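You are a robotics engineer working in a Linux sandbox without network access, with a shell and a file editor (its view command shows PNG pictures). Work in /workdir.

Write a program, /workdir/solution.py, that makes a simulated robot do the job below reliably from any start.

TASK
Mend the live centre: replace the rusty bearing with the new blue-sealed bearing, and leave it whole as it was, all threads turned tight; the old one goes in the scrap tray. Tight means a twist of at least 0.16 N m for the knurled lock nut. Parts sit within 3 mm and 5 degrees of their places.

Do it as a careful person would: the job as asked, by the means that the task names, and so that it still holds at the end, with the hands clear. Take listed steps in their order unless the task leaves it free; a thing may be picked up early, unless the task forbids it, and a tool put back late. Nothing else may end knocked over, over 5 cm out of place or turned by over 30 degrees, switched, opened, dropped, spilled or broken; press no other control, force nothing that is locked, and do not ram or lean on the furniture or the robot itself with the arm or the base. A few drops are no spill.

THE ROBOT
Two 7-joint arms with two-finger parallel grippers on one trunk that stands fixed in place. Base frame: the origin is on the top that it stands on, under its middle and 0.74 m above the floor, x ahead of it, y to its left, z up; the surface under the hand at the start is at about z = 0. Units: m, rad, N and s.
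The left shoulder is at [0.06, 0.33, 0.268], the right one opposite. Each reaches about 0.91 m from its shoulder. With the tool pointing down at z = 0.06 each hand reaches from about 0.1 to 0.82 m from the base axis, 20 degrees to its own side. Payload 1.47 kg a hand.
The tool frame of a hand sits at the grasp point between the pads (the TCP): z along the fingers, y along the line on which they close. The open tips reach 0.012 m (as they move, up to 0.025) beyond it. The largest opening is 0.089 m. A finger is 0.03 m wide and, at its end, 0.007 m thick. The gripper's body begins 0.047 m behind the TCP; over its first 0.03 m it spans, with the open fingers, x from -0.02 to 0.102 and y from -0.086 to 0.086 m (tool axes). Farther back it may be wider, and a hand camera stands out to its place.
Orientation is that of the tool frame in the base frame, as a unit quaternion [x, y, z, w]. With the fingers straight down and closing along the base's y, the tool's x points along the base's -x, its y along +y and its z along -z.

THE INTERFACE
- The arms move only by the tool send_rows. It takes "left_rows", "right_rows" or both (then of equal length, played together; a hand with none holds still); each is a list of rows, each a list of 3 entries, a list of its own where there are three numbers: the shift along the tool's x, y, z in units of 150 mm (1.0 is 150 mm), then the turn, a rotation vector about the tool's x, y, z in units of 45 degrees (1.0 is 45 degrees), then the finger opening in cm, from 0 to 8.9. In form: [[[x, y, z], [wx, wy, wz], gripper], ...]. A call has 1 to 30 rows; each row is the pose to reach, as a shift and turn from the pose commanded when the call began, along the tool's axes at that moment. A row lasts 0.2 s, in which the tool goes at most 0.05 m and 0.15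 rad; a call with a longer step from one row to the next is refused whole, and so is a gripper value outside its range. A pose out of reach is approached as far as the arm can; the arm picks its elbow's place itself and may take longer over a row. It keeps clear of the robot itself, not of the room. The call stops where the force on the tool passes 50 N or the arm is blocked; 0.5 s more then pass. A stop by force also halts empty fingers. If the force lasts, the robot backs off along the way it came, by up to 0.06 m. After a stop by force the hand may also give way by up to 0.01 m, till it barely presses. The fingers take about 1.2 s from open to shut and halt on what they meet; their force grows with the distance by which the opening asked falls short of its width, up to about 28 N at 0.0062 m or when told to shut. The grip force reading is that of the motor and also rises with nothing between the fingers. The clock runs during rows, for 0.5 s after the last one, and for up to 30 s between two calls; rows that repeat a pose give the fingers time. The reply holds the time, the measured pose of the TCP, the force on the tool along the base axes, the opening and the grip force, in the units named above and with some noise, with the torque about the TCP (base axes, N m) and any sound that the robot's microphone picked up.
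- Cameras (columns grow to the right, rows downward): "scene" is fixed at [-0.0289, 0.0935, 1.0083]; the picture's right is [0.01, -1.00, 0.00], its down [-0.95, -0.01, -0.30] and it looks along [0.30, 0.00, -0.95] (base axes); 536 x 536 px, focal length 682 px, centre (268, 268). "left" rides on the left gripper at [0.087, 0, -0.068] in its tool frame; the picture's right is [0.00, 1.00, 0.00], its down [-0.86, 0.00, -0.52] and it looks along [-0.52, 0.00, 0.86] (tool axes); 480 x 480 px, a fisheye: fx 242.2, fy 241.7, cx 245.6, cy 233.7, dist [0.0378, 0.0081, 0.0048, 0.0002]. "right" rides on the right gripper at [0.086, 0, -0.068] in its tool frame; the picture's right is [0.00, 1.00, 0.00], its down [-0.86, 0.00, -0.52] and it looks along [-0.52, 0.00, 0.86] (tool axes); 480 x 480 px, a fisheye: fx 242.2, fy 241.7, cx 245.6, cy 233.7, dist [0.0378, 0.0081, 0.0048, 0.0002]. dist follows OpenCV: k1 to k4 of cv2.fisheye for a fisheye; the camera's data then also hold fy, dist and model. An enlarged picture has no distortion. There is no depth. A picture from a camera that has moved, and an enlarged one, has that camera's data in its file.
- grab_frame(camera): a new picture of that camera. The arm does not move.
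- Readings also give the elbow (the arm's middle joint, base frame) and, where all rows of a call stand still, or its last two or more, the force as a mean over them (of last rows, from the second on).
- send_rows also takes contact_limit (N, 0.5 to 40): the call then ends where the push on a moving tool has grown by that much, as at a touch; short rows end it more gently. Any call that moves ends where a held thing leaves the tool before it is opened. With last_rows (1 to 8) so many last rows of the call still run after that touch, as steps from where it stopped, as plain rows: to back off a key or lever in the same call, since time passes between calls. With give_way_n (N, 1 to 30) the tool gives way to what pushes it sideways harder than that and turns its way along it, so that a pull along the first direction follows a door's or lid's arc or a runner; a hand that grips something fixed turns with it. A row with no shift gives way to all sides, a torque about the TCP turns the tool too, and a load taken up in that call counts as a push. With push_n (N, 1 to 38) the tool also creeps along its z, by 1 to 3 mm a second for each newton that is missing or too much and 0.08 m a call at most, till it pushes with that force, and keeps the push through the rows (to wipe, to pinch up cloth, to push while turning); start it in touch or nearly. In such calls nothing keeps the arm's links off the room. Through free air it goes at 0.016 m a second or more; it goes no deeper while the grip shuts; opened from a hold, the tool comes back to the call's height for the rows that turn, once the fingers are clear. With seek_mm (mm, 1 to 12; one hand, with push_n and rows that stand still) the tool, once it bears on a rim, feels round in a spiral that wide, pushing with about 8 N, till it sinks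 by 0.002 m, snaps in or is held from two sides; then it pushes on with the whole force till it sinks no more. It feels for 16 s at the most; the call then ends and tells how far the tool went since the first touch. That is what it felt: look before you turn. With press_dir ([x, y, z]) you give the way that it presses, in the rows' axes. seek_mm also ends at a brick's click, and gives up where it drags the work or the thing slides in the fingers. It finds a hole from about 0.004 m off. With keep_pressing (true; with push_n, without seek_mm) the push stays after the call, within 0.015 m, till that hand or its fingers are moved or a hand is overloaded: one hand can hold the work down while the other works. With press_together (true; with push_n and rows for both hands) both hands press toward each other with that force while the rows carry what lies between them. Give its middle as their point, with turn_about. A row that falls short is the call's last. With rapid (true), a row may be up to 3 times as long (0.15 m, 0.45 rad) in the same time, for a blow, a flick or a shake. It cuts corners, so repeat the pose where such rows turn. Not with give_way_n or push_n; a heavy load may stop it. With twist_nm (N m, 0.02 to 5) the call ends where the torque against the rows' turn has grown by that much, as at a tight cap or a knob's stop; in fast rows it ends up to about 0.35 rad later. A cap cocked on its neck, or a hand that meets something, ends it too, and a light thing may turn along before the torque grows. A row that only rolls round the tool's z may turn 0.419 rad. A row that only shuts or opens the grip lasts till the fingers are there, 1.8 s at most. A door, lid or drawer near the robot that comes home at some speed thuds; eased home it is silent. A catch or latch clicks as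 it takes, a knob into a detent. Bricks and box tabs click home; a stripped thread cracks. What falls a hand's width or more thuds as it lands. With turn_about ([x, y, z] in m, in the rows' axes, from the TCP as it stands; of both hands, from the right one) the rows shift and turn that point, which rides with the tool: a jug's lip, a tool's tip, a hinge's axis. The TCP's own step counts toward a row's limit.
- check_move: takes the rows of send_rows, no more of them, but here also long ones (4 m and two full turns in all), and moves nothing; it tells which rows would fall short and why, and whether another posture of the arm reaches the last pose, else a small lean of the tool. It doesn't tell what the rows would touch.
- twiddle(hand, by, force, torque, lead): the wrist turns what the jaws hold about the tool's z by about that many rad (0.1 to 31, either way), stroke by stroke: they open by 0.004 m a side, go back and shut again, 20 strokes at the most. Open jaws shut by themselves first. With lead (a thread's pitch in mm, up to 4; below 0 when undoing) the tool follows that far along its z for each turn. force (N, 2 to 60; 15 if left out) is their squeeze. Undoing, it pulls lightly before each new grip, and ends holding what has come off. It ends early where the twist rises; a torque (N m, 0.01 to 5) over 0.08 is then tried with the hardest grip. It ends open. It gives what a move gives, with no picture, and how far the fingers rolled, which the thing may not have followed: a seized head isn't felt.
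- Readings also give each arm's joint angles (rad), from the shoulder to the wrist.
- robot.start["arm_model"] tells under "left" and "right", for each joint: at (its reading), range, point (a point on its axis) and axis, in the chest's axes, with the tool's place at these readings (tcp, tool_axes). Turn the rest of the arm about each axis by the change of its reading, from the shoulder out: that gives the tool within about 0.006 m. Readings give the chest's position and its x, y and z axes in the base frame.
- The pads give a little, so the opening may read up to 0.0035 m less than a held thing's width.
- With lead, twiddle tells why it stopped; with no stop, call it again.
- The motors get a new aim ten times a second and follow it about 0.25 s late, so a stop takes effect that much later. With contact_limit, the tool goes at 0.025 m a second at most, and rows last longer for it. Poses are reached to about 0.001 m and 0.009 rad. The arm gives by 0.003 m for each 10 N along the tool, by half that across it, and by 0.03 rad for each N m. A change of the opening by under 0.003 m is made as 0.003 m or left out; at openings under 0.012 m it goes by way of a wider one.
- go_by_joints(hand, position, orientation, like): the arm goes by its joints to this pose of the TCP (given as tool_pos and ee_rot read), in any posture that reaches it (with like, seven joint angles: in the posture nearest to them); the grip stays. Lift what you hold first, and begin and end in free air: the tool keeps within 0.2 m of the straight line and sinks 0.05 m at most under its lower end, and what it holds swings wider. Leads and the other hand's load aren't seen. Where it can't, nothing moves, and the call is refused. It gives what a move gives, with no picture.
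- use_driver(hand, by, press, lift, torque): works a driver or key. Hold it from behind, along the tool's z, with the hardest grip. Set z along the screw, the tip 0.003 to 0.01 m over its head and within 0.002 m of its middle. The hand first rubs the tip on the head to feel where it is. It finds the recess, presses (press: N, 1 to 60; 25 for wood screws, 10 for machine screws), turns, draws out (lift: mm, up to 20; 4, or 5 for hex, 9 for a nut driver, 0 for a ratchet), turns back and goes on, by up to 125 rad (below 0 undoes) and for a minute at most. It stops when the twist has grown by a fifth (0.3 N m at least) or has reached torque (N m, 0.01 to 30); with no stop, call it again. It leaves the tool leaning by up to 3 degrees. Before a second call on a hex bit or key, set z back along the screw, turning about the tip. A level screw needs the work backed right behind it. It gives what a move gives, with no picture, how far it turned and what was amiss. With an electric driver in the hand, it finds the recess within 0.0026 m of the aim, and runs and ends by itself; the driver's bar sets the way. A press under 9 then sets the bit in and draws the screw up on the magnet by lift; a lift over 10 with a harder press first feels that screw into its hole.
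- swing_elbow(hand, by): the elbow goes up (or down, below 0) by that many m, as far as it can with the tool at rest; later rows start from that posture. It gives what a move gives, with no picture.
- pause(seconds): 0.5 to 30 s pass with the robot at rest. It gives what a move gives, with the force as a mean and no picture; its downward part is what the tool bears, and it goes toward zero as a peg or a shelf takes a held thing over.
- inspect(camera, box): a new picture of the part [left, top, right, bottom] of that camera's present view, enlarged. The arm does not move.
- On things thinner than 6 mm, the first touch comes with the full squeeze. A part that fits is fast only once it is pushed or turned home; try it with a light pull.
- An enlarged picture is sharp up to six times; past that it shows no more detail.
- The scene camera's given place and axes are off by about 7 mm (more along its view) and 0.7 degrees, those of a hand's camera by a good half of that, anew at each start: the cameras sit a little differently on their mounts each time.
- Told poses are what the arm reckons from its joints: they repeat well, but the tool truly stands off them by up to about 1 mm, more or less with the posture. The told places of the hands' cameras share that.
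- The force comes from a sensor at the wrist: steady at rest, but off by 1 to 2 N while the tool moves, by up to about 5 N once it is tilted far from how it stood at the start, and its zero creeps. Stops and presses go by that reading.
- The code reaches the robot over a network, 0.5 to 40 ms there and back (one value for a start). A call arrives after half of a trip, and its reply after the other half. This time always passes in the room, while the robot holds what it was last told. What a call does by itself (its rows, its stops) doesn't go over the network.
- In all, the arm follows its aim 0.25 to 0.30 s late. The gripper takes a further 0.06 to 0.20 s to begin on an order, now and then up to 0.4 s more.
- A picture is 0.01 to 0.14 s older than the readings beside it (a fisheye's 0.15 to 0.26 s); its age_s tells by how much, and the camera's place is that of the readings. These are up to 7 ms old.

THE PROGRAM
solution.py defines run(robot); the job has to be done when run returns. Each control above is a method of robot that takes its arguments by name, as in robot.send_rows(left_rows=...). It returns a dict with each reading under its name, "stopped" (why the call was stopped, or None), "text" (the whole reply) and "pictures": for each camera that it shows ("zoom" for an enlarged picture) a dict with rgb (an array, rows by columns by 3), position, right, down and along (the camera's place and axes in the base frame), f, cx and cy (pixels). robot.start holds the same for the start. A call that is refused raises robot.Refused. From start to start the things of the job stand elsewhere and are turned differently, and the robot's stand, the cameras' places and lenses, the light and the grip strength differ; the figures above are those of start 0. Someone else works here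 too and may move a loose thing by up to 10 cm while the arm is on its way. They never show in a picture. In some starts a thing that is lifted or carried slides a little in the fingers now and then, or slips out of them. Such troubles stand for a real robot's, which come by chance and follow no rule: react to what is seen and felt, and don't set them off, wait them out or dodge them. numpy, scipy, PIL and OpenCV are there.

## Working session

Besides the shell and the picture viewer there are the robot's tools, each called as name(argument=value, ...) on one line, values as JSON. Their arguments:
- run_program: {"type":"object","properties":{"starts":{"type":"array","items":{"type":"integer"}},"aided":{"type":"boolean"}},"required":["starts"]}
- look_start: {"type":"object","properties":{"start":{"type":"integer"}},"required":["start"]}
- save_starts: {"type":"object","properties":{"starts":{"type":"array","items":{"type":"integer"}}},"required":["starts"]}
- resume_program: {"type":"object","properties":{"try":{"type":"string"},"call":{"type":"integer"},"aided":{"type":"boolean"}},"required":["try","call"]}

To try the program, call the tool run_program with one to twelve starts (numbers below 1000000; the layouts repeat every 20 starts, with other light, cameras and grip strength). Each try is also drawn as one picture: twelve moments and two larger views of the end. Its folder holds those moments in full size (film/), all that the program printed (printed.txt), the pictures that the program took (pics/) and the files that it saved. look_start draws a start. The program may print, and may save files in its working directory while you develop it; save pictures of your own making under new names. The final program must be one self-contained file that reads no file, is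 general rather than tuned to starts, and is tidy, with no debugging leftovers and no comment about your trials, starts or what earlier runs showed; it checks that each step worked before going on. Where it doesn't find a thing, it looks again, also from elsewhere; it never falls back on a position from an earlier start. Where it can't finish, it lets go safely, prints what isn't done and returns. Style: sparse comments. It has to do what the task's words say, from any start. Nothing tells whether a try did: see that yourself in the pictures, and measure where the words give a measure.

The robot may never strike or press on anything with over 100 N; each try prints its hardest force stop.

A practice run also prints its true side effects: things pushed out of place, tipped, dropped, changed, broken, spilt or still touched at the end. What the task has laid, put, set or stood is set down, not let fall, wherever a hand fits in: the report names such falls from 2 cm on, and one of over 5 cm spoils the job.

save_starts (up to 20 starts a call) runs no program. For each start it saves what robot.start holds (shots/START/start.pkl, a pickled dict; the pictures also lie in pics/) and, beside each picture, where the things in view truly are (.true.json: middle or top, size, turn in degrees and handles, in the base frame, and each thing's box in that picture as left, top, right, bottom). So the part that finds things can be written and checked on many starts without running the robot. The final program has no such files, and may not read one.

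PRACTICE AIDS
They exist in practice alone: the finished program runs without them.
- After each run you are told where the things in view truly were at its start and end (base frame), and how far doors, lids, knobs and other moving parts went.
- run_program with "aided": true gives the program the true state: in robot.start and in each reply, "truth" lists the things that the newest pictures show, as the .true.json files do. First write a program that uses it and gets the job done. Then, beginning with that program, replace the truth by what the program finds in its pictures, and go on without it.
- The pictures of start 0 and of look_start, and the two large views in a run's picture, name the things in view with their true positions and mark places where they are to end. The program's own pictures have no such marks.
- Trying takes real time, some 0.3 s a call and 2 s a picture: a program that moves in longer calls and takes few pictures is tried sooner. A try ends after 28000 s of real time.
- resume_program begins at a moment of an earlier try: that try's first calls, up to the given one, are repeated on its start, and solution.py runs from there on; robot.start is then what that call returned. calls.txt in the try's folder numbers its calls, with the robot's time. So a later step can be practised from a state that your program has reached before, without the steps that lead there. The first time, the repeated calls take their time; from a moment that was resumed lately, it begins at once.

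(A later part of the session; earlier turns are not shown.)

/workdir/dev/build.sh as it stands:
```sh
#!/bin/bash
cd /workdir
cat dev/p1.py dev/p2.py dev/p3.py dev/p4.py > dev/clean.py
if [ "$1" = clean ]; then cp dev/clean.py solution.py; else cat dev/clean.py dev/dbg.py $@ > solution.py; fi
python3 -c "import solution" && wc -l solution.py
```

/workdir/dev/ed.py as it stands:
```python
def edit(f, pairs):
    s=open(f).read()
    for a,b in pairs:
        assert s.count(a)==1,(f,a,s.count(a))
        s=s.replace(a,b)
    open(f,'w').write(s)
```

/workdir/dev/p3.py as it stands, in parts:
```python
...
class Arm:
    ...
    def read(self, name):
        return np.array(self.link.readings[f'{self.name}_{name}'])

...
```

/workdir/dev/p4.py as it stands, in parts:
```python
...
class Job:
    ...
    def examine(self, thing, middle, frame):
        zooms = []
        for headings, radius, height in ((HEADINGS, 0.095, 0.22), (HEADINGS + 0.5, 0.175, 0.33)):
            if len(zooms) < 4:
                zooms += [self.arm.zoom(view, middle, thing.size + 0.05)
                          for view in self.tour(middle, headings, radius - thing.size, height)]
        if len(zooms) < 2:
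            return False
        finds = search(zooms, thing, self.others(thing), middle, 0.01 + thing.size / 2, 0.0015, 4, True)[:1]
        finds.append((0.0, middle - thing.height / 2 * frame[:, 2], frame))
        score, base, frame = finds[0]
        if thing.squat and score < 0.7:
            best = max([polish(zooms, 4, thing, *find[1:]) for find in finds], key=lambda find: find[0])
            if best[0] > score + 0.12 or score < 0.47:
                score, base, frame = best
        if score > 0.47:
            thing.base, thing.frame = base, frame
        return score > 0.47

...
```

```bash
cd /workdir && tail -c +29001 dev/p4.py; cat dev/dbg.py dev/x4.py dev/x5.py dev/ed.py
```

```text
# ======== DEBUG TAIL
import functools, pickle, traceback
np.set_printoptions(precision=4, suppress=True, linewidth=200)
TRUE = {}
_print, _LOG = print, []
def print(*a):
    s = ' '.join(str(x) for x in a).replace('array', '').replace('np.float64', '')
    if not _LOG: _LOG.append(open('log.txt', 'w'))
    _LOG[0].write(s + '\n'); _LOG[0].flush()
    if s.startswith(('Trying', 'Giving', 'The ', 'FAIL')): _print(s[:150])
JOB = []
VERBOSE = 1
SAVE = 0
_T0 = time.time()
def _key(name):
    if 'valve' in name: return name
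    for k in ('cone', 'blue', 'rusty', 'spacer', 'nut', 'tray', 'leaflet'):
        if k in name: return k
    return 'red' if 'bearing' in name else name
def _absorb(reply):
    for t in reply.get('truth', []) or []:
        if 'centre' in t: TRUE[_key(t['name'])] = dict(t, clock=JOB[0].link.readings['clock'] if JOB else 0)
_call = Link.__call__
def _logged(self, control, **a):
    if time.time() - _T0 > 5400: raise SystemExit('real time')
    try: r = _call(self, control, **a)
    except self.robot.Refused as e:
        self.calls_left += 1
        print('      REFUSED', control, e); raise
    _absorb(r)
    if SAVE and control in ('grab_frame', 'inspect'):
        pickle.dump(dict(pictures=r['pictures'], truth=r.get('truth'), pose=JOB[0].arm.pose(), mount=JOB[0].arm.mount, things=[(t.base, t.frame) for t in JOB[0].things],
                         stack=[JOB[0].things.index(t) for t in JOB[0].stack]), open('shot_%d.pkl' % (1500 - self.calls_left), 'wb'))
    n = 1500 - self.calls_left
    if control in ('send_rows', 'go_by_joints') and (VERBOSE or r['stopped']):
        h = a.get('hand') or ('left' if 'left_rows' in a else 'right')
        R = Rotation.from_quat(r[h + '_ee_rot']).as_matrix()
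        print('      #%d %.1f %s%s p=%s yaw=%.0f tilt=%.1f F=%s Tz=%.3f w=%.4f %s %s' % (n, r['clock'], control[:4], len(a.get(h + '_rows', [])) or '', r[h + '_tool_pos'],
              np.degrees(np.arctan2(R[1, 0], R[0, 0])), np.degrees(np.arccos(min(1, -R[2, 2]))), r[h + '_wrist_force'], r[h + '_ft_torque'][2], r[h + '_grip_width'],
              {k: v for k, v in a.items() if k in ('contact_limit', 'twist_nm', 'push_n', 'seek_mm')} or '', (r['stopped'] or '')[:60]))
    if control == 'check_move' and 'every row is in reach' not in r['text']: print('      CHECK', r['text'][:300])
    for line in r['text'].split('\n'):
        if any(w in line.lower() for w in ('sound', 'heard', 'thud', 'crack', 'click', 'microphone')): print('      SOUND', line)
    return r
Link.__call__ = _logged
def _cmp(thing):
    t = TRUE.get(_key(thing.name))
    if t is None or thing.base is None: return ''
    return 'est %s true %s tilt %s z %s @%.0f err %s' % (thing.base, t['centre'], t['tilt'], t['foot_top_z'], t['clock'], np.round((thing.solid()[0] - t['centre']) * 1000, 1))
def _wrap(cls, name, after=None):
    f = getattr(cls, name)
    @functools.wraps(f)
    def g(self, *a, **k):
        th = a[0] if a and isinstance(a[0], (Part, Box)) else None
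        if after is None: print('>>', name, th.name if th else '', 't=%.0f' % JOB[0].link.readings['clock'], '#%d' % (1500 - JOB[0].link.calls_left))
        r = f(self, *a, **k)
        if after: after(self, r, th, a)
        return r
    setattr(cls, name, g)
_init = Job.__init__
def _newinit(self, robot):
    _init(self, robot); JOB[:] = [self]; _absorb(robot.start)
Job.__init__ = _newinit
for _n in ('pull_off', 'pick_up', 'park', 'scrap', 'fit_on', 'unscrew', 'screw_on', 'recover', 'centre', 'hunt', 'put_by'): _wrap(Job, _n)
_wrap(Job, 'spot', lambda s, r, th, a: a[3] > 0.03 and print('   spot', th.name, r, _cmp(th)))
_wrap(Job, 'confirm', lambda s, r, th, a: print('   confirm', th.name, r, _cmp(th)))
_wrap(Job, 'examine', lambda s, r, th, a: print('   examine', th.name, r, a[1], _cmp(th), th.frame[:, 2] if r else ''))
_search = search
def search(views, thing, others, middle, reach, step, votes=1, fallen=False):
    t0 = time.time(); r = _search(views, thing, others, middle, reach, step, votes, fallen)
    if fallen:
        print('   search', thing.name, len(views), 'views', reach, '%.1fs' % (time.time() - t0), [('%.2f' % s, b + thing.height / 2 * f[:, 2], f[:, 2].round(2)) for s, b, f in r])
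        pickle.dump(dict(views=[(v.picture, v.tool, v.bench) for v in views], mount=JOB[0].arm.mount, thing=JOB[0].things.index(thing), things=[(t.base, t.frame) for t in JOB[0].things],
                         args=(middle, reach, step, votes, fallen), truth=TRUE.get(_key(thing.name))), open('search_%d.pkl' % (1500 - JOB[0].link.calls_left), 'wb'))
    elif reach < 0.03: print('   score', thing.name, ['%.2f' % s for s, b, f in r])
    return r
_fit = fit
def fit(*a):
    r = _fit(*a); print('   share %.2f' % r[1]); return r
def _cal(s, r, th, a):
    print('   calibrated', s.arm.name, r, s.arm.mount, _cmp(s.cone), 'walls', [(w.round(2), round(o - w @ s.plate.base, 2)) for w, o in s.room.walls])
    s.room.gap(np.zeros((1, 3)))
    h = ((s.room.field < 0) * np.arange(1, s.room.free.shape[2] + 1)).max(2)
    cv2.imwrite('room.png', cv2.resize(cv2.applyColorMap((h[::-1, ::-1] * 9).astype(np.uint8), cv2.COLORMAP_JET), None, fx=4, fy=4, interpolation=0))
_wrap(Job, 'calibrate', _cal)
_wrap(Pilot, 'hover', lambda s, r, th, a: print('   hover', s.arm.name, s.arm.pos, 'strain %.2f' % s.cost(a[0][r], a[1][r], a[3], s.things), 'q', s.arm.read('joint angles')))

_wrap(Job, 'fit_mount', lambda s, r, th, a: print('   mount', r, s.arm.mount, s.plate.base))
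_wrap(Job, 'feel_for', lambda s, r, th, a: print('   felt', th.name, r, '%.1f mm over its seat' % (1000 * (th.base[2] - th.seat))))
def save_state(j):
    a = j.arm
    d = dict(things=[(t.base, t.frame) for t in j.things], stack=[j.things.index(t) for t in j.stack], arm=a.name,
             arms=[(b.mount, b.pos, b.rot, b.opening, b.held and j.things.index(b.held), b.grip) for b in j.arms],
             v2=1, free=np.packbits(j.room.free), walls=j.room.walls, mid=j.room.cells[0, 0, 0] + 0.6, model=j.link.readings['arm_model'], left=j.link.calls_left, centred=j.centred,
             readings={k: v for k, v in j.link.readings.items() if k != 'pictures'})
    pickle.dump(d, open('state_%d.pkl' % (1500 - j.link.calls_left), 'wb'))
def load_state(robot, f):
    d = pickle.load(open(f, 'rb'))
    class Shim:
        start = dict(d['readings'], **robot.start)
        def __getattr__(s, k): return getattr(robot, k)
    j = Job(Shim()); j.link.calls_left = d['left']
    for t, (b, fr) in zip(j.things, d['things']): t.base, t.frame = b, fr
    j.stack = [j.things[k] for k in d['stack']]
    for b, (m, p, r, o, h, g) in zip(j.arms, d['arms']): b.mount, b.pos, b.rot, b.opening, b.held, b.grip = m, p, r, o, h and j.things[h], g and (g[0], g[1][:, 2] if g[1].ndim == 2 else g[1])
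    j.arm, idle = sorted(j.arms, key=lambda b: b.name != d['arm'])
    j.room = Room(d['mid'], j.arms); j.room.free = np.unpackbits(d['free'])[:j.room.free.size].reshape(j.room.free.shape) > 0; j.room.walls = [(w, o - 0.08 * (not d.get('v2'))) for w, o in d['walls']]
    j.pilot = Pilot(j.arm, idle, j.room, j.things); j.zooms = []; j.centred = d.get('centred', False)
    return j
def peek(j, tag=''):
    j.arm.look(); a = j.arm
    if a.held:
        pos, rot = a.pose(); t = TRUE.get(_key(a.held.name))
        mid = pos + rot @ (a.grip[0] + a.grip[1] * a.held.height / 2)
        print('   PEEK', tag, a.held.name, 'true-expected (tool axes, mm)', np.round(rot.T @ (t['centre'] - mid) * 1000, 1), 'tilt', t['tilt'], 'z', t['foot_top_z'], '@%.0f' % t['clock'])
_fetch = Job.fetch
def _newfetch(self, part):
    save_state(self); _fetch(self, part); save_state(self)
Job.fetch = _newfetch
_hover = Pilot.hover
def _newhover(self, *a, **k):
    r = _hover(self, *a, **k)
    if self.arm.held and 'truth' in self.arm.link.readings: peek(JOB[0])
    return r
Pilot.hover = _newhover
def run(robot):
    j = load_state(robot, '/workdir/runs/%s/state_%d.pkl' % (RUN, K))
    steps = list(j.steps())[FIRST:LAST]
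    try:
        while steps:
            steps[0][1](); steps.pop(0)
        print('The steps are done.')
    except (Trouble, Mishap, robot.Refused) as trouble:
        print(f'Giving up: {trouble}.')
    j.withdraw()

# ======== practice only: lets parts fall on the way, to exercise the recovery
import os
_rng = np.random.default_rng(int.from_bytes(os.urandom(4), 'little'))
_ARMED, _COUNT = [False], {}
_fetch2 = Job.fetch
def _armfetch(self, part):
    _fetch2(self, part)
    _COUNT[part] = _COUNT.get(part, 0)
    _ARMED[0] = _rng.random() < PDROP.get(_key(part.name), 0.5) and _COUNT[part] < 2
Job.fetch = _armfetch
_swing = Arm.swing
def _dropswing(self, pos, rot):
    far = np.linalg.norm((pos - self.pos)[:2])
    if self.held and _ARMED[0] and far > 0.03:
        _ARMED[0] = False; _COUNT[self.held] += 1
        count = int(np.linalg.norm(pos - self.pos) / 0.025) + 1
        way = Rotation.from_matrix(rot @ self.rot.T).as_rotvec()
        way *= min(1, 0.12 * count / (np.linalg.norm(way) + 1e-9)) * _rng.uniform()
        k = _rng.integers(count + 1)
        poses = [(self.pos + min(1, (i + 1) / count) * (pos - self.pos), turn(min(1, (i + 1) / count) * way) @ self.rot, 0.0 if i < k else 2 * self.held.radius + 0.003) for i in range(min(k + 2, 30))]
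        print('The test lets the', self.held.name, 'fall at', k, 'of', count, poses[-1][0].round(3))
        self.follow(poses)
        self.still(3, 0.0)
    return _swing(self, pos, rot)
Arm.swing = _dropswing
_hunt2 = Job.hunt
def _saidhunt(self, thing):
    _hunt2(self, thing)
    t = TRUE.get(_key(thing.name))
    print('The hunt ends: %s at %s tilt %.0f true %s' % (thing.name, thing.solid()[0].round(3), np.degrees(np.arccos(min(1, thing.frame[2, 2]))), t and (t['centre'], t['tilt'])))
Job.hunt = _saidhunt
def edit(f, pairs):
    s=open(f).read()
    for a,b in pairs:
        assert s.count(a)==1,(f,a,s.count(a))
        s=s.replace(a,b)
    open(f,'w').write(s)
```

```bash
cd /workdir && cat dev/t24.py && timeout 500 python3 dev/t24.py '0*' 2>&1 | tail -70
```

```text
import sys; sys.argv.append('x')
exec(open('/workdir/dev/t14.py').read().split("if __name__")[0])
for f in sorted(glob.glob('/workdir/runs/%s/search_*.pkl'%sys.argv[1]),key=lambda f:(f.split('search_')[0],int(f.split('_')[-1][:-4]))):
    d,views,thing,others=load(f)
    if d['args'][1]>0.1 or not thing.squat: continue
    t=d.get('truth')
    al=search(views,thing,others,*d['args'])[:1]
    if not al or al[0][0]>0.7: continue
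    if t and np.linalg.norm(t['centre']-d['args'][0])>0.04: 
        p=polish(views,4,thing,*al[0][1:])
        if p[0]>0.42: print(f[14:],thing.name,'FALSE? %.2f %.2f'%(al[0][0],p[0]),d['args'][0],t['centre'])
        continue
    al.append(polish(views,4,thing,*al[0][1:]))
    fmt=lambda L:[('%.2f'%s,(b+thing.height/2*fr[:,2]).round(3).tolist(),int(np.degrees(np.arccos(min(1,fr[2,2]))))) for s,b,fr in L]
    print(f[14:],thing.name,len(views),fmt(al),'T',t and (t['centre'],t['tilt']))
017_start8/search_511.pkl blue bearing FALSE? 0.24 0.58 [ 0.215 -0.13   0.02 ] [0.163, 0.048, 0.006]
017_start8/search_700.pkl blue bearing FALSE? 0.24 0.58 [ 0.223 -0.132  0.02 ] [0.163, 0.048, 0.006]
023_start65/search_417.pkl rusty bearing 4 [('0.70', [0.221, -0.367, 0.006], 0), ('1.00', [0.226, -0.369, 0.017], 25)] T ([0.224, -0.369, 0.014], 169)
023_start65/search_487.pkl rusty bearing 4 [('0.69', [0.224, -0.367, 0.021], 89), ('0.76', [0.224, -0.366, 0.014], 81)] T ([0.224, -0.367, 0.014], 169)
023_start74/search_167.pkl lock nut 4 [('0.67', [-0.081, -0.306, 0.006], 0), ('0.72', [-0.081, -0.305, 0.005], 29)] T ([-0.081, -0.306, 0.007], 180)
023_start74/search_550.pkl blue bearing 5 [('0.55', [0.081, 0.113, 0.021], 89), ('0.88', [0.082, 0.111, 0.023], 89)] T ([0.082, 0.112, 0.021], 90)
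024_start84/search_165.pkl spacer 5 [('0.58', [0.243, 0.125, 0.023], 0), ('0.72', [0.243, 0.126, 0.022], 18)] T ([0.243, 0.124, 0.023], 0)
024_start84/search_213.pkl spacer 5 [('0.58', [0.242, 0.126, 0.023], 0), ('0.69', [0.243, 0.126, 0.021], 20)] T ([0.243, 0.124, 0.023], 0)
024_start84/search_255.pkl spacer 4 [('0.39', [0.243, 0.125, 0.023], 0), ('0.53', [0.243, 0.126, 0.023], 19)] T ([0.243, 0.124, 0.023], 0)
024_start84/search_320.pkl spacer 5 [('0.55', [0.243, 0.125, 0.023], 0), ('0.69', [0.243, 0.125, 0.022], 19)] T ([0.243, 0.124, 0.023], 0)
024_start84/search_362.pkl spacer 5 [('0.61', [0.243, 0.125, 0.023], 0), ('0.71', [0.243, 0.125, 0.023], 19)] T ([0.243, 0.124, 0.023], 0)
024_start84/search_407.pkl spacer 5 [('0.60', [0.243, 0.125, 0.023], 0), ('0.73', [0.243, 0.126, 0.022], 17)] T ([0.243, 0.124, 0.023], 0)
024_start84/search_453.pkl spacer 5 [('0.58', [0.243, 0.125, 0.023], 0), ('0.72', [0.244, 0.125, 0.023], 18)] T ([0.243, 0.124, 0.023], 0)
024_start85/search_138.pkl lock nut 5 [('0.64', [0.17, 0.041, 0.02], 0), ('0.81', [0.168, 0.041, 0.021], 18)] T ([0.169, 0.041, 0.021], 0)
024_start90/search_328.pkl spacer 4 [('0.58', [0.196, 0.55, 0.023], 0), ('0.66', [0.196, 0.55, 0.025], 14)] T ([0.196, 0.548, 0.023], 0)
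024_start90/search_370.pkl spacer 4 [('0.59', [0.196, 0.55, 0.023], 0), ('0.67', [0.197, 0.549, 0.022], 13)] T ([0.196, 0.548, 0.023], 0)
024_start90/search_414.pkl spacer 4 [('0.60', [0.196, 0.55, 0.023], 0), ('0.68', [0.196, 0.549, 0.021], 11)] T ([0.196, 0.548, 0.023], 0)
```

```bash
cd /workdir && cat > /tmp/e.py <<'EOF'
exec(open('dev/ed.py').read())
edit('dev/p4.py',[("            if best[0] > score + 0.12 or score < 0.47:\n","            if best[0] > max(score + 0.2, 0.62):\n")])
EOF
python3 /tmp/e.py && dev/build.sh
```

```text
1415 solution.py
```

run_program(starts=[101,104,105,107,154,118,102,106,109,110])

```text
start 101: the program ran to its end; ended at 482 s after 313 calls; force stops 0; side effects: none; picture: runs/026_start101/film.png
truly, at the start (base frame, m): blue-sealed bearing middle [0.122, 0.196, 0.006], turned -32.0 degrees; cone head middle [0.26, 0.16, 0.076], turned -90.0 degrees; centre scrap top [0.26, -0.14, 0.004], turned -90.0 degrees; leaflet middle [0.501, 0.111, 0.133], turned -85.0 degrees; scrap tray middle [0.26, -0.14, 0.014], turned -90.0 degrees
truly, at the end (base frame, m): blue-sealed bearing middle [0.101, 0.18, 0.006], turned -28.0 degrees; brass spacer middle [0.243, 0.29, 0.009], turned -112.0 degrees; red-sealed bearing middle [0.332, -0.014, 0.006], turned -135.0 degrees; cone head middle [0.133, 0.063, 0.044], turned -135.0 degrees; knurled lock nut middle [0.277, 0.031, 0.007], turned -2.0 degrees; rusty bearing middle [0.259, -0.141, 0.01], turned 158.0 degrees; centre scrap top [0.26, -0.14, 0.004], turned -90.0 degrees; leaflet middle [0.501, 0.111, 0.133], turned -85.0 degrees; scrap tray middle [0.26, -0.14, 0.014], turned -90.0 degrees
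Trying again: the fingers have not closed on the blue bearing as they should.
Trying again: the blue bearing could not be taken from straight above.
Trying again: the blue bearing could not be taken from straight above.
Trying again: the blue bearing could not be taken from straight above.
Trying again: the blue bearing could not be taken from straight above.
Trying again: the blue bearing could not be taken from straight above.
Trying again: the blue bearing could not be taken from straight above.
Giving up: the blue bearing could not be handled. Not done: fit the blue bearing; fit the spacer; fit the red bearing; fit the lock nut; fit the cone

start 104: the program ran to its end; ended at 599 s after 416 calls; force stops 0; side effects: none; picture: runs/026_start104/film.png
truly, at the start (base frame, m): blue-sealed bearing middle [0.187, 0.207, 0.006], turned 82.0 degrees; cone head middle [0.26, 0.16, 0.076], turned -90.0 degrees; centre scrap top [0.26, -0.14, 0.004], turned -90.0 degrees; leaflet middle [0.547, 0.143, 0.133], turned -83.0 degrees; scrap tray middle [0.26, -0.14, 0.014], turned -90.0 degrees
truly, at the end (base frame, m): blue-sealed bearing middle [0.26, 0.16, 0.042], turned 170.0 degrees; cone head middle [0.26, 0.16, 0.076], turned -112.0 degrees; rusty bearing middle [0.26, -0.139, 0.01], turned -112.0 degrees; centre scrap top [0.26, -0.14, 0.004], turned -90.0 degrees; leaflet middle [0.547, 0.143, 0.133], turned -83.0 degrees; scrap tray middle [0.26, -0.14, 0.014], turned -90.0 degrees
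The lock nut has taken 0.42 N m.
The live centre is mended.

start 105: the program ran to its end; ended at 1021 s after 902 calls; force stops 0; side effects: none; picture: runs/026_start105/film.png
truly, at the start (base frame, m): blue-sealed bearing middle [0.102, 0.205, 0.006], turned 125.0 degrees; cone head middle [0.21, 0.01, 0.076], turned -90.0 degrees; centre scrap top [0.21, -0.29, 0.004], turned -90.0 degrees; leaflet middle [0.508, 0.06, 0.133], turned -85.0 degrees; scrap tray middle [0.21, -0.29, 0.014], turned -90.0 degrees
truly, at the end (base frame, m): blue-sealed bearing middle [0.102, 0.205, 0.006], turned 125.0 degrees; brass spacer middle [0.21, 0.01, 0.057], turned -90.0 degrees; red-sealed bearing middle [0.21, 0.01, 0.072], turned -90.0 degrees; cone head middle [0.339, 0.042, 0.027], turned -147.0 degrees; knurled lock nut middle [0.21, 0.01, 0.084], turned -90.0 degrees; rusty bearing middle [0.21, 0.01, 0.042], turned -90.0 degrees; centre scrap top [0.21, -0.29, 0.004], turned -90.0 degrees
Trying again: the cone head has slipped out.
Trying again: the cone head has slipped out.
Trying again: the fingers met something on the way to the cone head.
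Giving up: the cone head is not to be found. Not done: take off the cone head; take off the lock nut; take off the red bearing; take off the spacer; p

start 107: the program ran to its end; ended at 579 s after 337 calls; force stops 0; side effects: none; picture: runs/026_start107/film.png
truly, at the start (base frame, m): blue-sealed bearing middle [0.038, 0.796, 0.006], turned -71.0 degrees; cone head middle [0.21, 0.51, 0.076], turned -90.0 degrees; centre scrap top [0.21, 0.21, 0.004], turned -90.0 degrees; leaflet middle [0.489, -0.18, 0.133], turned -90.0 degrees; blue valve middle [0.22, 0.04, 0.038], turned -90.0 degrees; red valve middle [0.22, -0.02, 0.038], turned -90.0 degrees; yellow valve middle [0.22, -0.08, 0.038], turned -90.0 degrees; valve block middle [0.22, -0.02, 0.008], turned -90.0 degrees; scrap tray middle [0.21, 0.21, 0.014], turned -90.0 degrees
truly, at the end (base frame, m): blue-sealed bearing middle [0.21, 0.51, 0.042], turned -71.0 degrees; brass spacer middle [0.21, 0.51, 0.057], turned -157.0 degrees; red-sealed bearing middle [0.21, 0.51, 0.072], turned -67.0 degrees; cone head middle [0.21, 0.51, 0.076], turned -113.0 degrees; knurled lock nut middle [0.21, 0.51, 0.084], turned 72.0 degrees; rusty bearing middle [0.21, 0.208, 0.01], turned 90.0 degrees; centre scrap top [0.21, 0.21, 0.004], turned -90.0 degrees; leaflet middle [0.444, 0.559, 0.133], turned -98.0 degrees; scrap tray middle [0.21, 0.21, 0.014], turned -90.0 degrees; leaflet middle [0.489, -0.18, 0.133], turned -90.0 degrees
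The lock nut has taken 0.42 N m.
The live centre is mended.

start 154: the program ran to its end; ended at 778 s after 478 calls; force stops 0; side effects: none; picture: runs/026_start154/film.png
truly, at the start (base frame, m): blue-sealed bearing middle [0.044, 0.141, 0.006], turned 24.0 degrees; cone head middle [0.141, -0.057, 0.076], turned -45.0 degrees; centre scrap top [0.354, -0.269, 0.004], turned -45.0 degrees; leaflet middle [0.355, 0.022, 0.133], turned -35.0 degrees; scrap tray middle [0.354, -0.269, 0.014], turned -45.0 degrees; blue valve middle [0.481, -0.382, 0.038], turned -45.0 degrees; red valve middle [0.523, -0.424, 0.038], turned -45.0 degrees; valve block middle [0.523, -0.424, 0.008], turned -45.0 degrees; yellow valve middle [0.566, -0.466, 0.038], turned -45.0 degrees
truly, at the end (base frame, m): blue-sealed bearing middle [0.141, -0.057, 0.042], turned -66.0 degrees; cone head middle [0.14, -0.057, 0.076], turned -45.0 degrees; rusty bearing middle [0.352, -0.268, 0.01], turned 135.0 degrees; centre scrap top [0.354, -0.269, 0.004], turned -45.0 degrees; leaflet middle [0.355, 0.022, 0.133], turned -35.0 degrees; scrap tray middle [0.354, -0.269, 0.014], turned -45.0 degrees
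The lock nut has taken 0.04 N m.
The lock nut has taken 0.37 N m.
The live centre is mended.

start 118: the program ran to its end; ended at 581 s after 352 calls; force stops 0; side effects: none; picture: runs/026_start118/film.png
truly, at the start (base frame, m): blue-sealed bearing middle [0.23, 0.402, 0.006], turned 118.0 degrees; cone head middle [0.26, 0.16, 0.076], turned -90.0 degrees; centre scrap top [0.26, -0.14, 0.004], turned -90.0 degrees; leaflet middle [0.516, 0.045, 0.133], turned -89.0 degrees; scrap tray middle [0.26, -0.14, 0.014], turned -90.0 degrees
truly, at the end (base frame, m): blue-sealed bearing middle [0.26, 0.16, 0.042], turned 75.0 degrees; brass spacer middle [0.26, 0.16, 0.057], turned 157.0 degrees; red-sealed bearing middle [0.26, 0.16, 0.072], turned -113.0 degrees; cone head middle [0.26, 0.16, 0.076], turned -135.0 degrees; knurled lock nut middle [0.26, 0.16, 0.084], turned -14.0 degrees; rusty bearing middle [0.262, -0.141, 0.01], turned -135.0 degrees; centre scrap top [0.26, -0.14, 0.004], turned -90.0 degrees; leaflet middle [0.516, 0.045, 0.133], turned -89.0 degrees; scrap tray middle [0.26, -0.14, 0.014], turned -90.0 degrees; leaflet middle [0.539, -0.53, 0.133], turned -90.0 degrees
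The lock nut has taken 0.34 N m.
The live centre is mended.

start 102: the program ran to its end; ended at 631 s after 385 calls; force stops 0; side effects: none; picture: runs/026_start102/film.png
truly, at the start (base frame, m): blue-sealed bearing middle [0.15, 0.621, 0.006], turned 136.0 degrees; cone head middle [0.21, 0.51, 0.076], turned -90.0 degrees; centre scrap top [0.21, 0.21, 0.004], turned -90.0 degrees; leaflet middle [0.414, 0.388, 0.133], turned -100.0 degrees; blue valve middle [0.22, 0.04, 0.038], turned -90.0 degrees; red valve middle [0.22, -0.02, 0.038], turned -90.0 degrees; yellow valve middle [0.22, -0.08, 0.038], turned -90.0 degrees; valve block middle [0.22, -0.02, 0.008], turned -90.0 degrees; leaflet middle [0.489, -0.18, 0.133], turned -90.0 degrees; scrap tray middle [0.21, 0.21, 0.014], turned -90.0 degrees
truly, at the end (base frame, m): blue-sealed bearing middle [0.21, 0.51, 0.042], turned 91.0 degrees; brass spacer middle [0.21, 0.51, 0.057], turned -123.0 degrees; red-sealed bearing middle [0.21, 0.51, 0.072], turned -29.0 degrees; cone head middle [0.21, 0.51, 0.076], turned -136.0 degrees; knurled lock nut middle [0.21, 0.51, 0.084], turned 53.0 degrees; rusty bearing middle [0.212, 0.209, 0.01], turned -96.0 degrees; centre scrap top [0.21, 0.21, 0.004], turned -90.0 degrees; leaflet middle [0.414, 0.388, 0.133], turned -100.0 degrees; scrap tray middle [0.21, 0.21, 0.014], turned -90.0 degrees; leaflet middle [0.489, -0.18, 0.133], turned -90.0 degrees
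Trying again: the fingers have not closed on the red bearing as they should.
The lock nut has taken 0.41 N m.
The live centre is mended.

start 106: the program ran to its end; ended at 545 s after 319 calls; force stops 0; side effects: none; picture: runs/026_start106/film.png
truly, at the start (base frame, m): blue-sealed bearing middle [0.3, 0.215, 0.006], turned 130.0 degrees; cone head middle [0.21, 0.01, 0.076], turned -90.0 degrees; centre scrap top [0.21, -0.29, 0.004], turned -90.0 degrees; leaflet middle [0.532, 0.034, 0.133], turned -97.0 degrees; scrap tray middle [0.21, -0.29, 0.014], turned -90.0 degrees; blue valve middle [0.22, -0.46, 0.038], turned -90.0 degrees
truly, at the end (base frame, m): blue-sealed bearing middle [0.21, 0.01, 0.042], turned 62.0 degrees; brass spacer middle [0.21, 0.01, 0.057], turned -98.0 degrees; red-sealed bearing middle [0.21, 0.01, 0.072], turned -112.0 degrees; cone head middle [0.211, 0.01, 0.076], turned -90.0 degrees; knurled lock nut middle [0.21, 0.01, 0.084], turned 0.0 degrees; rusty bearing middle [0.208, -0.284, 0.01], turned 44.0 degrees; centre scrap top [0.21, -0.284, 0.004], turned -90.0 degrees; leaflet middle [0.532, 0.034, 0.133], turned -97.0 degrees; scrap tray middle [0.21, -0.284, 0.014], turned -90.0 degrees
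The lock nut has taken 0.37 N m.
The live centre is mended.

start 109: the program ran to its end; ended at 845 s after 528 calls; force stops 0; side effects: none; picture: runs/026_start109/film.png
truly, at the start (base frame, m): blue-sealed bearing middle [0.028, 0.704, 0.006], turned 102.0 degrees; cone head middle [0.21, 0.51, 0.076], turned -90.0 degrees; centre scrap top [0.21, 0.21, 0.004], turned -90.0 degrees; blue valve middle [0.22, 0.04, 0.038], turned -90.0 degrees; red valve middle [0.22, -0.02, 0.038], turned -90.0 degrees; leaflet middle [0.489, -0.18, 0.133], turned -90.0 degrees; yellow valve middle [0.22, -0.08, 0.038], turned -90.0 degrees; valve block middle [0.22, -0.02, 0.008], turned -90.0 degrees; scrap tray middle [0.21, 0.21, 0.014], turned -90.0 degrees
truly, at the end (base frame, m): blue-sealed bearing middle [0.21, 0.51, 0.042], turned 124.0 degrees; brass spacer middle [0.21, 0.51, 0.057], turned -73.0 degrees; red-sealed bearing middle [0.21, 0.51, 0.072], turned -90.0 degrees; cone head middle [0.211, 0.51, 0.076], turned -158.0 degrees; knurled lock nut middle [0.21, 0.51, 0.084], turned 15.0 degrees; rusty bearing middle [0.211, 0.209, 0.01], turned 112.0 degrees; centre scrap top [0.21, 0.211, 0.004], turned -90.0 degrees; leaflet middle [0.382, 0.495, 0.133], turned -90.0 degrees; scrap tray middle [0.21, 0.211, 0.014], turned -90.0 degrees; leaflet middle [0.489, -0.18, 0.133], turned -90.0 degrees
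Trying again: the cone head has slipped out.
Trying again: the fingers have not closed on the blue bearing as they should.
Trying again: the blue bearing has slipped out.
The lock nut has taken 0.37 N m.
Trying again: the cone head does not go down to its seat.
The live centre is mended.

start 110: the program ran to its end; ended at 589 s after 353 calls; force stops 0; side effects: none; picture: runs/026_start110/film.png
truly, at the start (base frame, m): blue-sealed bearing middle [0.169, 0.684, 0.006], turned -178.0 degrees; cone head middle [0.21, 0.51, 0.076], turned -90.0 degrees; centre scrap top [0.21, 0.21, 0.004], turned -90.0 degrees; blue valve middle [0.22, 0.04, 0.038], turned -90.0 degrees; red valve middle [0.22, -0.02, 0.038], turned -90.0 degrees; leaflet middle [0.489, -0.18, 0.133], turned -90.0 degrees; yellow valve middle [0.22, -0.08, 0.038], turned -90.0 degrees; valve block middle [0.22, -0.02, 0.008], turned -90.0 degrees; scrap tray middle [0.21, 0.21, 0.014], turned -90.0 degrees; leaflet middle [0.406, 0.448, 0.133], turned -82.0 degrees
truly, at the end (base frame, m): blue-sealed bearing middle [0.21, 0.51, 0.042], turned -179.0 degrees; brass spacer middle [0.21, 0.51, 0.057], turned -135.0 degrees; red-sealed bearing middle [0.21, 0.51, 0.072], turned -135.0 degrees; cone head middle [0.21, 0.511, 0.076], turned -91.0 degrees; knurled lock nut middle [0.21, 0.51, 0.084], turned 8.0 degrees; rusty bearing middle [0.212, 0.208, 0.01], turned -68.0 degrees; centre scrap top [0.21, 0.209, 0.004], turned -90.0 degrees; leaflet middle [0.406, 0.448, 0.133], turned -82.0 degrees; scrap tray middle [0.21, 0.209, 0.014], turned -90.0 degrees; leaflet middle [0.489, -0.18, 0.133], turned -90.0 degrees
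The lock nut has taken 0.35 N m.
The live centre is mended.
```

```bash
cd /workdir && grep -v "^      #" runs/026_start101/log.txt | sed -n '1,200p' | cut -c1-220 | tail -90
```

```text
>> pick_up blue bearing t=317 #187
   hover right [0.0572 0.1635 0.1375] strain 0.00 q [1.473 0.15  0.04  2.159 0.262 0.78  1.723]
   score blue bearing ['1.00', '0.20']
   score blue bearing ['1.00', '0.21']
   share 0.51
   confirm blue bearing True 
   hover right [0.0571 0.1638 0.1375] strain 0.00 q [1.473 0.15  0.04  2.159 0.262 0.78  1.723]
>> put_by blue bearing t=337 #198
>> park blue bearing t=337 #198
   hover right [0.1232 0.1715 0.1375] strain 0.00 q [1.351 0.201 0.026 2.087 0.262 0.829 1.593]
>> pick_up blue bearing t=345 #204
      REFUSED go_by_joints it found no way there; nothing moved
      CHECK right hand would fall short: row 6 (row 6: the arm would meet the other arm; short by 0.004 m and 0.087 rad; no clear posture reaches the last pose from here; it does with the tool turned by [0.175, 0.175, 0.
      REFUSED go_by_joints it found no way there; nothing moved
      CHECK right hand would fall short: row 1, 2, 3, 4, 5, 6 (row 1: the arm would meet the other arm; short by 0.005 m and 0.175 rad; no clear posture reaches the last pose from here; it does with the tool turned by [0
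   hover right [0.1232 0.1715 0.1375] strain 0.00 q [ 1.302  0.199  0.079  2.086  0.244  0.831 -1.534]
   score blue bearing ['1.00', '0.22']
   score blue bearing ['1.00']
   share 0.70
   confirm blue bearing True 
   hover right [0.1239 0.1708 0.1375] strain 0.00 q [ 1.3    0.197  0.079  2.089  0.246  0.829 -1.536]
Trying again: the blue bearing could not be taken from straight above.
>> recover blue bearing t=363 #218
>> fit_on blue bearing t=363 #218
>> put_by blue bearing t=363 #218
>> park blue bearing t=363 #218
   hover right [0.1232 0.1715 0.1375] strain 0.00 q [ 1.288  0.201  0.091  2.086  0.241  0.829 -1.532]
>> pick_up blue bearing t=372 #224
   hover right [0.1232 0.1715 0.1375] strain 0.00 q [ 1.29   0.201  0.089  2.087  0.243  0.826 -1.534]
   score blue bearing ['1.00', '0.22']
   score blue bearing ['1.00', '0.21']
   share 0.61
   confirm blue bearing True 
   hover right [0.1221 0.1719 0.1375] strain 0.00 q [ 1.292  0.201  0.091  2.086  0.243  0.826 -1.531]
Trying again: the blue bearing could not be taken from straight above.
>> recover blue bearing t=385 #235
>> fit_on blue bearing t=385 #235
>> put_by blue bearing t=385 #235
>> park blue bearing t=385 #235
   hover right [0.1232 0.1715 0.1375] strain 0.00 q [ 1.276  0.201  0.103  2.087  0.239  0.826 -1.531]
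>> pick_up blue bearing t=394 #241
   hover right [0.1232 0.1715 0.1375] strain 0.00 q [ 1.278  0.202  0.105  2.086  0.239  0.826 -1.529]
   score blue bearing ['1.00', '0.22', '0.20']
   score blue bearing ['1.00', '0.23', '0.21']
   share 0.59
   confirm blue bearing True 
   hover right [0.1235 0.171  0.1375] strain 0.00 q [ 1.278  0.202  0.105  2.086  0.239  0.826 -1.529]
Trying again: the blue bearing could not be taken from straight above.
>> recover blue bearing t=407 #252
>> fit_on blue bearing t=407 #252
>> put_by blue bearing t=407 #252
>> park blue bearing t=407 #252
   hover right [0.1232 0.1715 0.1375] strain 0.00 q [ 1.265  0.209  0.117  2.072  0.23   0.841 -1.52 ]
>> pick_up blue bearing t=416 #258
   hover right [0.1232 0.1715 0.1375] strain 0.00 q [ 1.26   0.206  0.119  2.08   0.236  0.831 -1.529]
   score blue bearing ['1.00', '0.23']
   score blue bearing ['1.00', '0.22', '0.21']
   share 0.61
   confirm blue bearing True 
   hover right [0.1227 0.1719 0.1375] strain 0.00 q [ 1.262  0.208  0.119  2.077  0.234  0.834 -1.525]
Trying again: the blue bearing could not be taken from straight above.
>> recover blue bearing t=429 #269
>> fit_on blue bearing t=429 #269
>> put_by blue bearing t=429 #269
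>> park blue bearing t=429 #269
   hover right [0.1232 0.1715 0.1375] strain 0.00 q [ 1.253  0.208  0.126  2.079  0.232  0.833 -1.527]
>> pick_up blue bearing t=437 #275
   hover right [0.1232 0.1715 0.1375] strain 0.00 q [ 1.246  0.204  0.134  2.084  0.23   0.831 -1.524]
   score blue bearing ['1.00', '0.22', '0.21']
   score blue bearing ['1.00', '0.22', '0.21']
   share 0.59
   confirm blue bearing True 
   hover right [0.1237 0.1719 0.1375] strain 0.00 q [ 1.246  0.204  0.134  2.082  0.23   0.833 -1.524]
Trying again: the blue bearing could not be taken from straight above.
>> recover blue bearing t=450 #286
>> fit_on blue bearing t=450 #286
>> put_by blue bearing t=450 #286
>> park blue bearing t=450 #286
   hover right [0.1232 0.1715 0.1375] strain 0.00 q [ 1.236  0.204  0.147  2.084  0.229  0.831 -1.522]
>> pick_up blue bearing t=459 #292
   hover right [0.1232 0.1715 0.1375] strain 0.00 q [ 1.239  0.201  0.14   2.086  0.23   0.831 -1.525]
   score blue bearing ['1.00', '0.23']
   score blue bearing ['1.00', '0.23', '0.21']
   share 0.56
   confirm blue bearing True 
   hover right [0.1233 0.1708 0.1375] strain 0.00 q [ 1.239  0.201  0.14   2.086  0.23   0.831 -1.525]
Trying again: the blue bearing could not be taken from straight above.
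Giving up: the blue bearing could not be handled. Not done: fit the blue bearing; fit the spacer; fit the red bearing; fit the lock nut; fit the cone head.
>> park blue bearing t=472 #303
   hover right [0.1232 0.1715 0.1375] strain 0.00 q [ 1.234  0.202  0.147  2.086  0.229  0.831 -1.524]
```

View /workdir/runs/026_start101/film.png

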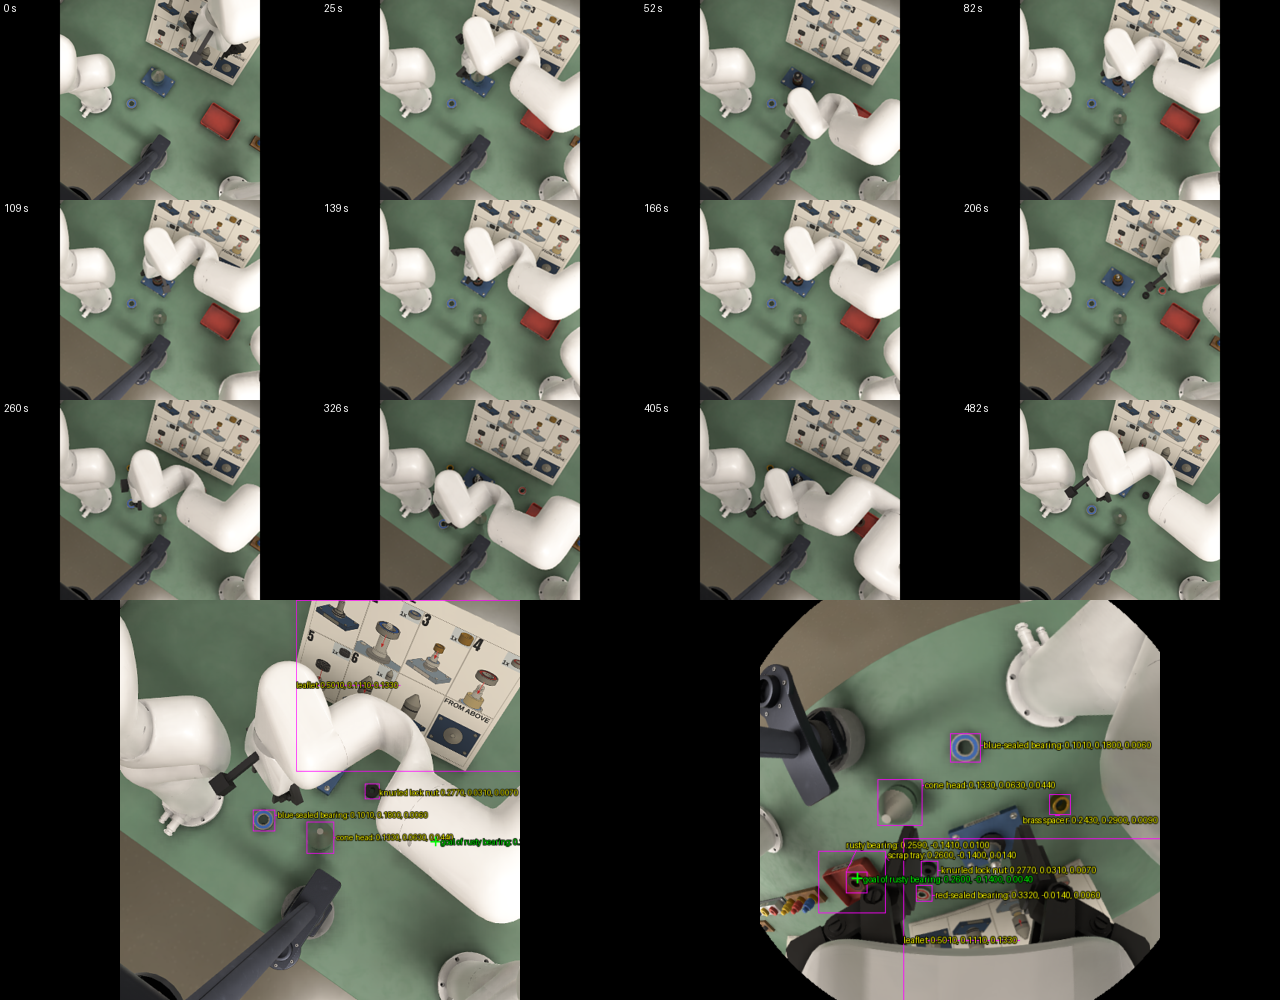

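```bash
cd /workdir && cat dev/t22.py; ls runs/026_start101/*.pkl; grep -v "^      #" runs/026_start101/log.txt | cut -c1-220 | head -90
```

```text
import sys,os
sys.path.insert(0,'/workdir'); os.chdir('/tmp')
exec(open('/workdir/dev/clean.py').read()+open('/workdir/dev/dbg.py').read())
print=_print
class R:
    start={}
    Refused=Exception
j=load_state(R(),'/workdir/runs/%s/state_%s.pkl'%tuple(sys.argv[1:3]))
arm=j.arm; pilot=j.pilot
print('at',arm.pos,arm.read('joint angles'),arm.held and arm.held.name,[ (t.name,t.base) for t in j.things]); print('walls',j.room.walls)
def blame(joints,opening,spare=()):
    middles,radii=arm.spheres(joints,opening)
    things=[t for t in j.things if t.base is not None and t not in (arm.held,*spare)]
    obs={'other':pilot.other.gap(middles),**{t.name:t.gap(middles) for t in things},**{'solid%d'%k:distance(middles,s) for k,s in enumerate(j.room.solids)},
         **{'wall%d'%k:o-middles@w for k,(w,o) in enumerate(j.room.walls)}}
    room=j.room.gap(middles); obs['cells']=np.where(room<np.min([v for k,v in obs.items() if k[:4] in('soli','wall')],0)-1e-9,room,9)
    out=[]
    for k,v in obs.items():
        for s in np.nonzero(v-radii<0.01)[0]: out.append('%s:s%d:%.0f'%(k,s,1000*(v[s]-radii[s])))
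    return ' '.join(out)+' effort %.1f'%arm.effort(joints)
def hover(self, places, rots, lift, opening, extra=0.0, spare=()):
    behind = places - lift * rots[:, :, 2]
    joints = arm.posture(behind, rots)
    a,b=self.cost(places, rots, opening, spare), self.strain(joints, opening, spare)
    cost = a+b + extra
    cost = cost + 0.1 * np.nan_to_num(abs(joints - arm.read('joint angles')).max(-1))
    ex=extra+0*cost
    for k in np.argsort(cost)[:int(sys.argv[4]) if len(sys.argv)>4 else 6]:
        print('%.2f (%.1f %.1f %.1f)'%(cost[k],a[k],b[k],ex[k]),places[k],'pitch %.2f'%np.arcsin(rots[k][2,0]),joints[k].round(2),'|',blame(arm.posture(places[k],rots[k]),opening,spare))
    k=np.argmin(cost); pos,rot=behind[k],rots[k]
    for height in (0, 0.17, 0.2, 0.25, 0.33, 0.42):
        stops = [(np.append(at[:2], height), axes) for at, axes in ((arm.pos, arm.rot), (pos, rot)) if at[2] < height - 0.01] + [(pos, rot)]
        js = [arm.read('joint angles'), *[arm.posture(*stop) for stop in stops]]
        path = np.concatenate([np.linspace(*leg, 30) for leg in zip(js, js[1:])])
        strain = self.strain(path, arm.opening)
        print(height,'max %.2f mean %.2f'%(strain.max(),strain.mean()),np.argmax(strain),blame(path[np.argmax(strain)],arm.opening))
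    sys.exit()
Pilot.hover=hover
exec(sys.argv[3])
runs/026_start101/search_176.pkl
runs/026_start101/search_187.pkl
runs/026_start101/state_103.pkl
runs/026_start101/state_111.pkl
runs/026_start101/state_120.pkl
runs/026_start101/state_126.pkl
runs/026_start101/state_133.pkl
runs/026_start101/state_147.pkl
runs/026_start101/state_187.pkl
runs/026_start101/state_198.pkl
runs/026_start101/state_218.pkl
runs/026_start101/state_235.pkl
runs/026_start101/state_252.pkl
runs/026_start101/state_26.pkl
runs/026_start101/state_269.pkl
runs/026_start101/state_286.pkl
runs/026_start101/state_32.pkl
runs/026_start101/state_38.pkl
runs/026_start101/state_91.pkl
runs/026_start101/state_97.pkl
   spot plate True 
   spot scrap tray True 
   spot blue bearing True 
   hover left [0.3554 0.5997 0.48  ] strain 0.00 q [-0.7   -0.14  -0.037  1.454 -0.002  1.826 -1.527]
   spot plate True 
   spot scrap tray True 
   spot blue bearing True 
   share 0.76
   mount 0.7642697350715553 [-0.0007 -0.0005  0.0025 -0.0005  0.0039  0.0116] [0.2593 0.1596 0.    ]
   spot scrap tray True 
   spot blue bearing True 
   calibrated right None [-0.0007 -0.0005  0.0025 -0.0005  0.0039  0.0116]  walls [(([-0.,  1.,  0.]), (0.55)), (([ 0., -1., -0.]), (1.15)), (([ 1.,  0., -0.]), (0.45))]
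>> put_by cone head t=30 #26
>> pull_off cone head t=30 #26
   hover right [0.2593 0.1596 0.162 ] strain 0.00 q [ 1.117  0.26   0.072  1.909 -0.021  0.974 -2.724]
>> park cone head t=46 #32
   hover right [0.1323 0.0622 0.162 ] strain 0.00 q [ 1.346 -0.147  0.04   2.403  0.012  0.888 -1.766]
>> put_by lock nut t=55 #38
>> unscrew  t=55 #38
   hover right [0.2593 0.1596 0.1395] strain 0.00 q [ 1.19   0.291 -0.007  1.934  0.002  0.92  -0.389]
   share 0.77
   mount 0.7685911226998731 [-0.0007 -0.0002  0.0023 -0.0019  0.0044  0.0163] [0.2596 0.1599 0.    ]
>> park lock nut t=173 #91
   hover right [0.2766 0.031  0.1395] strain 0.00 q [ 0.894 -0.035  0.136  2.354  0.005  0.827 -2.506]
>> put_by red bearing t=182 #97
>> pull_off red bearing t=182 #97
   hover right [0.2596 0.1599 0.1379] strain 0.00 q [ 1.134  0.293  0.056  1.939 -0.023  0.913 -2.334]
>> park red bearing t=193 #103
   hover right [ 0.3323 -0.0157  0.1379] strain 0.00 q [ 0.915 -0.047 -0.056  2.374 -0.003  0.817 -1.887]
>> put_by spacer t=205 #111
>> pull_off spacer t=205 #111
   hover right [0.2596 0.1599 0.141 ] strain 0.00 q [ 1.138  0.29   0.049  1.932 -0.017  0.922 -1.553]
>> park spacer t=220 #120
   hover right [0.2426 0.2888 0.141 ] strain 0.00 q [ 1.248  0.689  0.054  1.314 -0.042  1.141 -1.045]
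>> scrap rusty bearing t=229 #126
>> pull_off rusty bearing t=229 #126
   hover right [0.2596 0.1599 0.1373] strain 0.00 q [ 1.182  0.29   0.002  1.941  0.     0.908 -0.78 ]
   hover right [ 0.2618 -0.1416  0.1413] strain 0.00 q [ 0.724 -0.578  0.024  2.826  0.021  0.894  0.728]
   score scrap tray ['0.90', '0.57', '0.53', '0.48']
   score scrap tray ['0.90', '0.57', '0.52', '0.48']
   share 0.88
   confirm scrap tray True 
   hover right [ 0.2586 -0.1407  0.1413] strain 0.00 q [ 0.73  -0.585  0.031  2.831  0.026  0.895  0.735]
   score scrap tray ['1.00', '0.64', '0.55', '0.55']
   score scrap tray ['1.00', '0.64', '0.56', '0.52']
   share 0.98
   confirm scrap tray True 
>> fit_on blue bearing t=256 #147
>> pick_up blue bearing t=256 #147
      REFUSED go_by_joints it found no way there; nothing moved
      CHECK right hand would fall short: row 6 (row 6: the arm would meet the other arm; short by 0.023 m and 0.07 rad; no clear posture reaches the last pose from here; it does with the tool turned by [0.192, 0.471, 0.1
   hover right [0.1388 0.1776 0.1375] strain 0.00 q [1.319 0.188 0.045 2.117 0.241 0.744 1.979]
   score blue bearing ['1.00', '0.22', '0.20']
   score blue bearing ['1.00', '0.21']
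   share 0.58
   confirm blue bearing True 
   hover right [0.1384 0.1778 0.1375] strain 0.00 q [1.318 0.187 0.045 2.121 0.243 0.74  1.977]
Trying again: the fingers have not closed on the blue bearing as they should.
>> recover blue bearing t=269 #158
   hover right [0.2596 0.1599 0.1495] strain 0.00 q [ 1.218  0.276 -0.035  1.929  0.014  0.937  1.963]
   felt blue bearing False -6.0 mm over its seat
>> hunt blue bearing t=285 #165
   search blue bearing 3 views 0.55 0.9s [('0.99', ([0.0354, 0.1729, 0.006 ]), ([0., 0., 1.])), ('0.37', ([0.2144, 0.1579, 0.0245]), ([1., 0., 0.])), ('0.34', ([0.2954, 0.1319, 0.035 ]), ([1., 0., 0.])), ('0.33', ([0.231
   search blue bearing 3 views 0.18 0.3s [('1.00', ([0.0334, 0.1749, 0.006 ]), ([0., 0., 1.])), ('0.33', ([0.2354, 0.1069, 0.035 ]), ([0.38, 0.92, 0.  ])), ('0.27', ([0.2254, 0.2069, 0.035 ]), ([0.38, 0.92, 0.  ])), ('0.
   search blue bearing 3 views 0.020920164833920778 0.1s [('1.00', ([0.035 , 0.1727, 0.006 ]), ([0., 0., 1.]))]
   examine blue bearing True [0.0334 0.1749 0.006 ]  [0. 0. 1.]
>> fit_on blue bearing t=317 #187
>> pick_up blue bearing t=317 #187
   hover right [0.0572 0.1635 0.1375] strain 0.00 q [1.473 0.15  0.04  2.159 0.262 0.78  1.723]
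   score blue bearing ['1.00', '0.20']
   score blue bearing ['1.00', '0.21']
   share 0.51
   confirm blue bearing True 
   hover right [0.0571 0.1638 0.1375] strain 0.00 q [1.473 0.15  0.04  2.159 0.262 0.78  1.723]
>> put_by blue bearing t=337 #198
>> park blue bearing t=337 #198
   hover right [0.1232 0.1715 0.1375] strain 0.00 q [1.351 0.201 0.026 2.087 0.262 0.829 1.593]
>> pick_up blue bearing t=345 #204
      REFUSED go_by_joints it found no way there; nothing moved
      CHECK right hand would fall short: row 6 (row 6: the arm would meet the other arm; short by 0.004 m and 0.087 rad; no clear posture reaches the last pose from here; it does with the tool turned by [0.175, 0.175, 0.
      REFUSED go_by_joints it found no way there; nothing moved
      CHECK right hand would fall short: row 1, 2, 3, 4, 5, 6 (row 1: the arm would meet the other arm; short by 0.005 m and 0.175 rad; no clear posture reaches the last pose from here; it does with the tool turned by [0
   hover right [0.1232 0.1715 0.1375] strain 0.00 q [ 1.302  0.199  0.079  2.086  0.244  0.831 -1.534]
   score blue bearing ['1.00', '0.22']
   score blue bearing ['1.00']
   share 0.70
   confirm blue bearing True 
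   hover right [0.1239 0.1708 0.1375] strain 0.00 q [ 1.3    0.197  0.079  2.089  0.246  0.829 -1.536]
Trying again: the blue bearing could not be taken from straight above.
>> recover blue bearing t=363 #218
```

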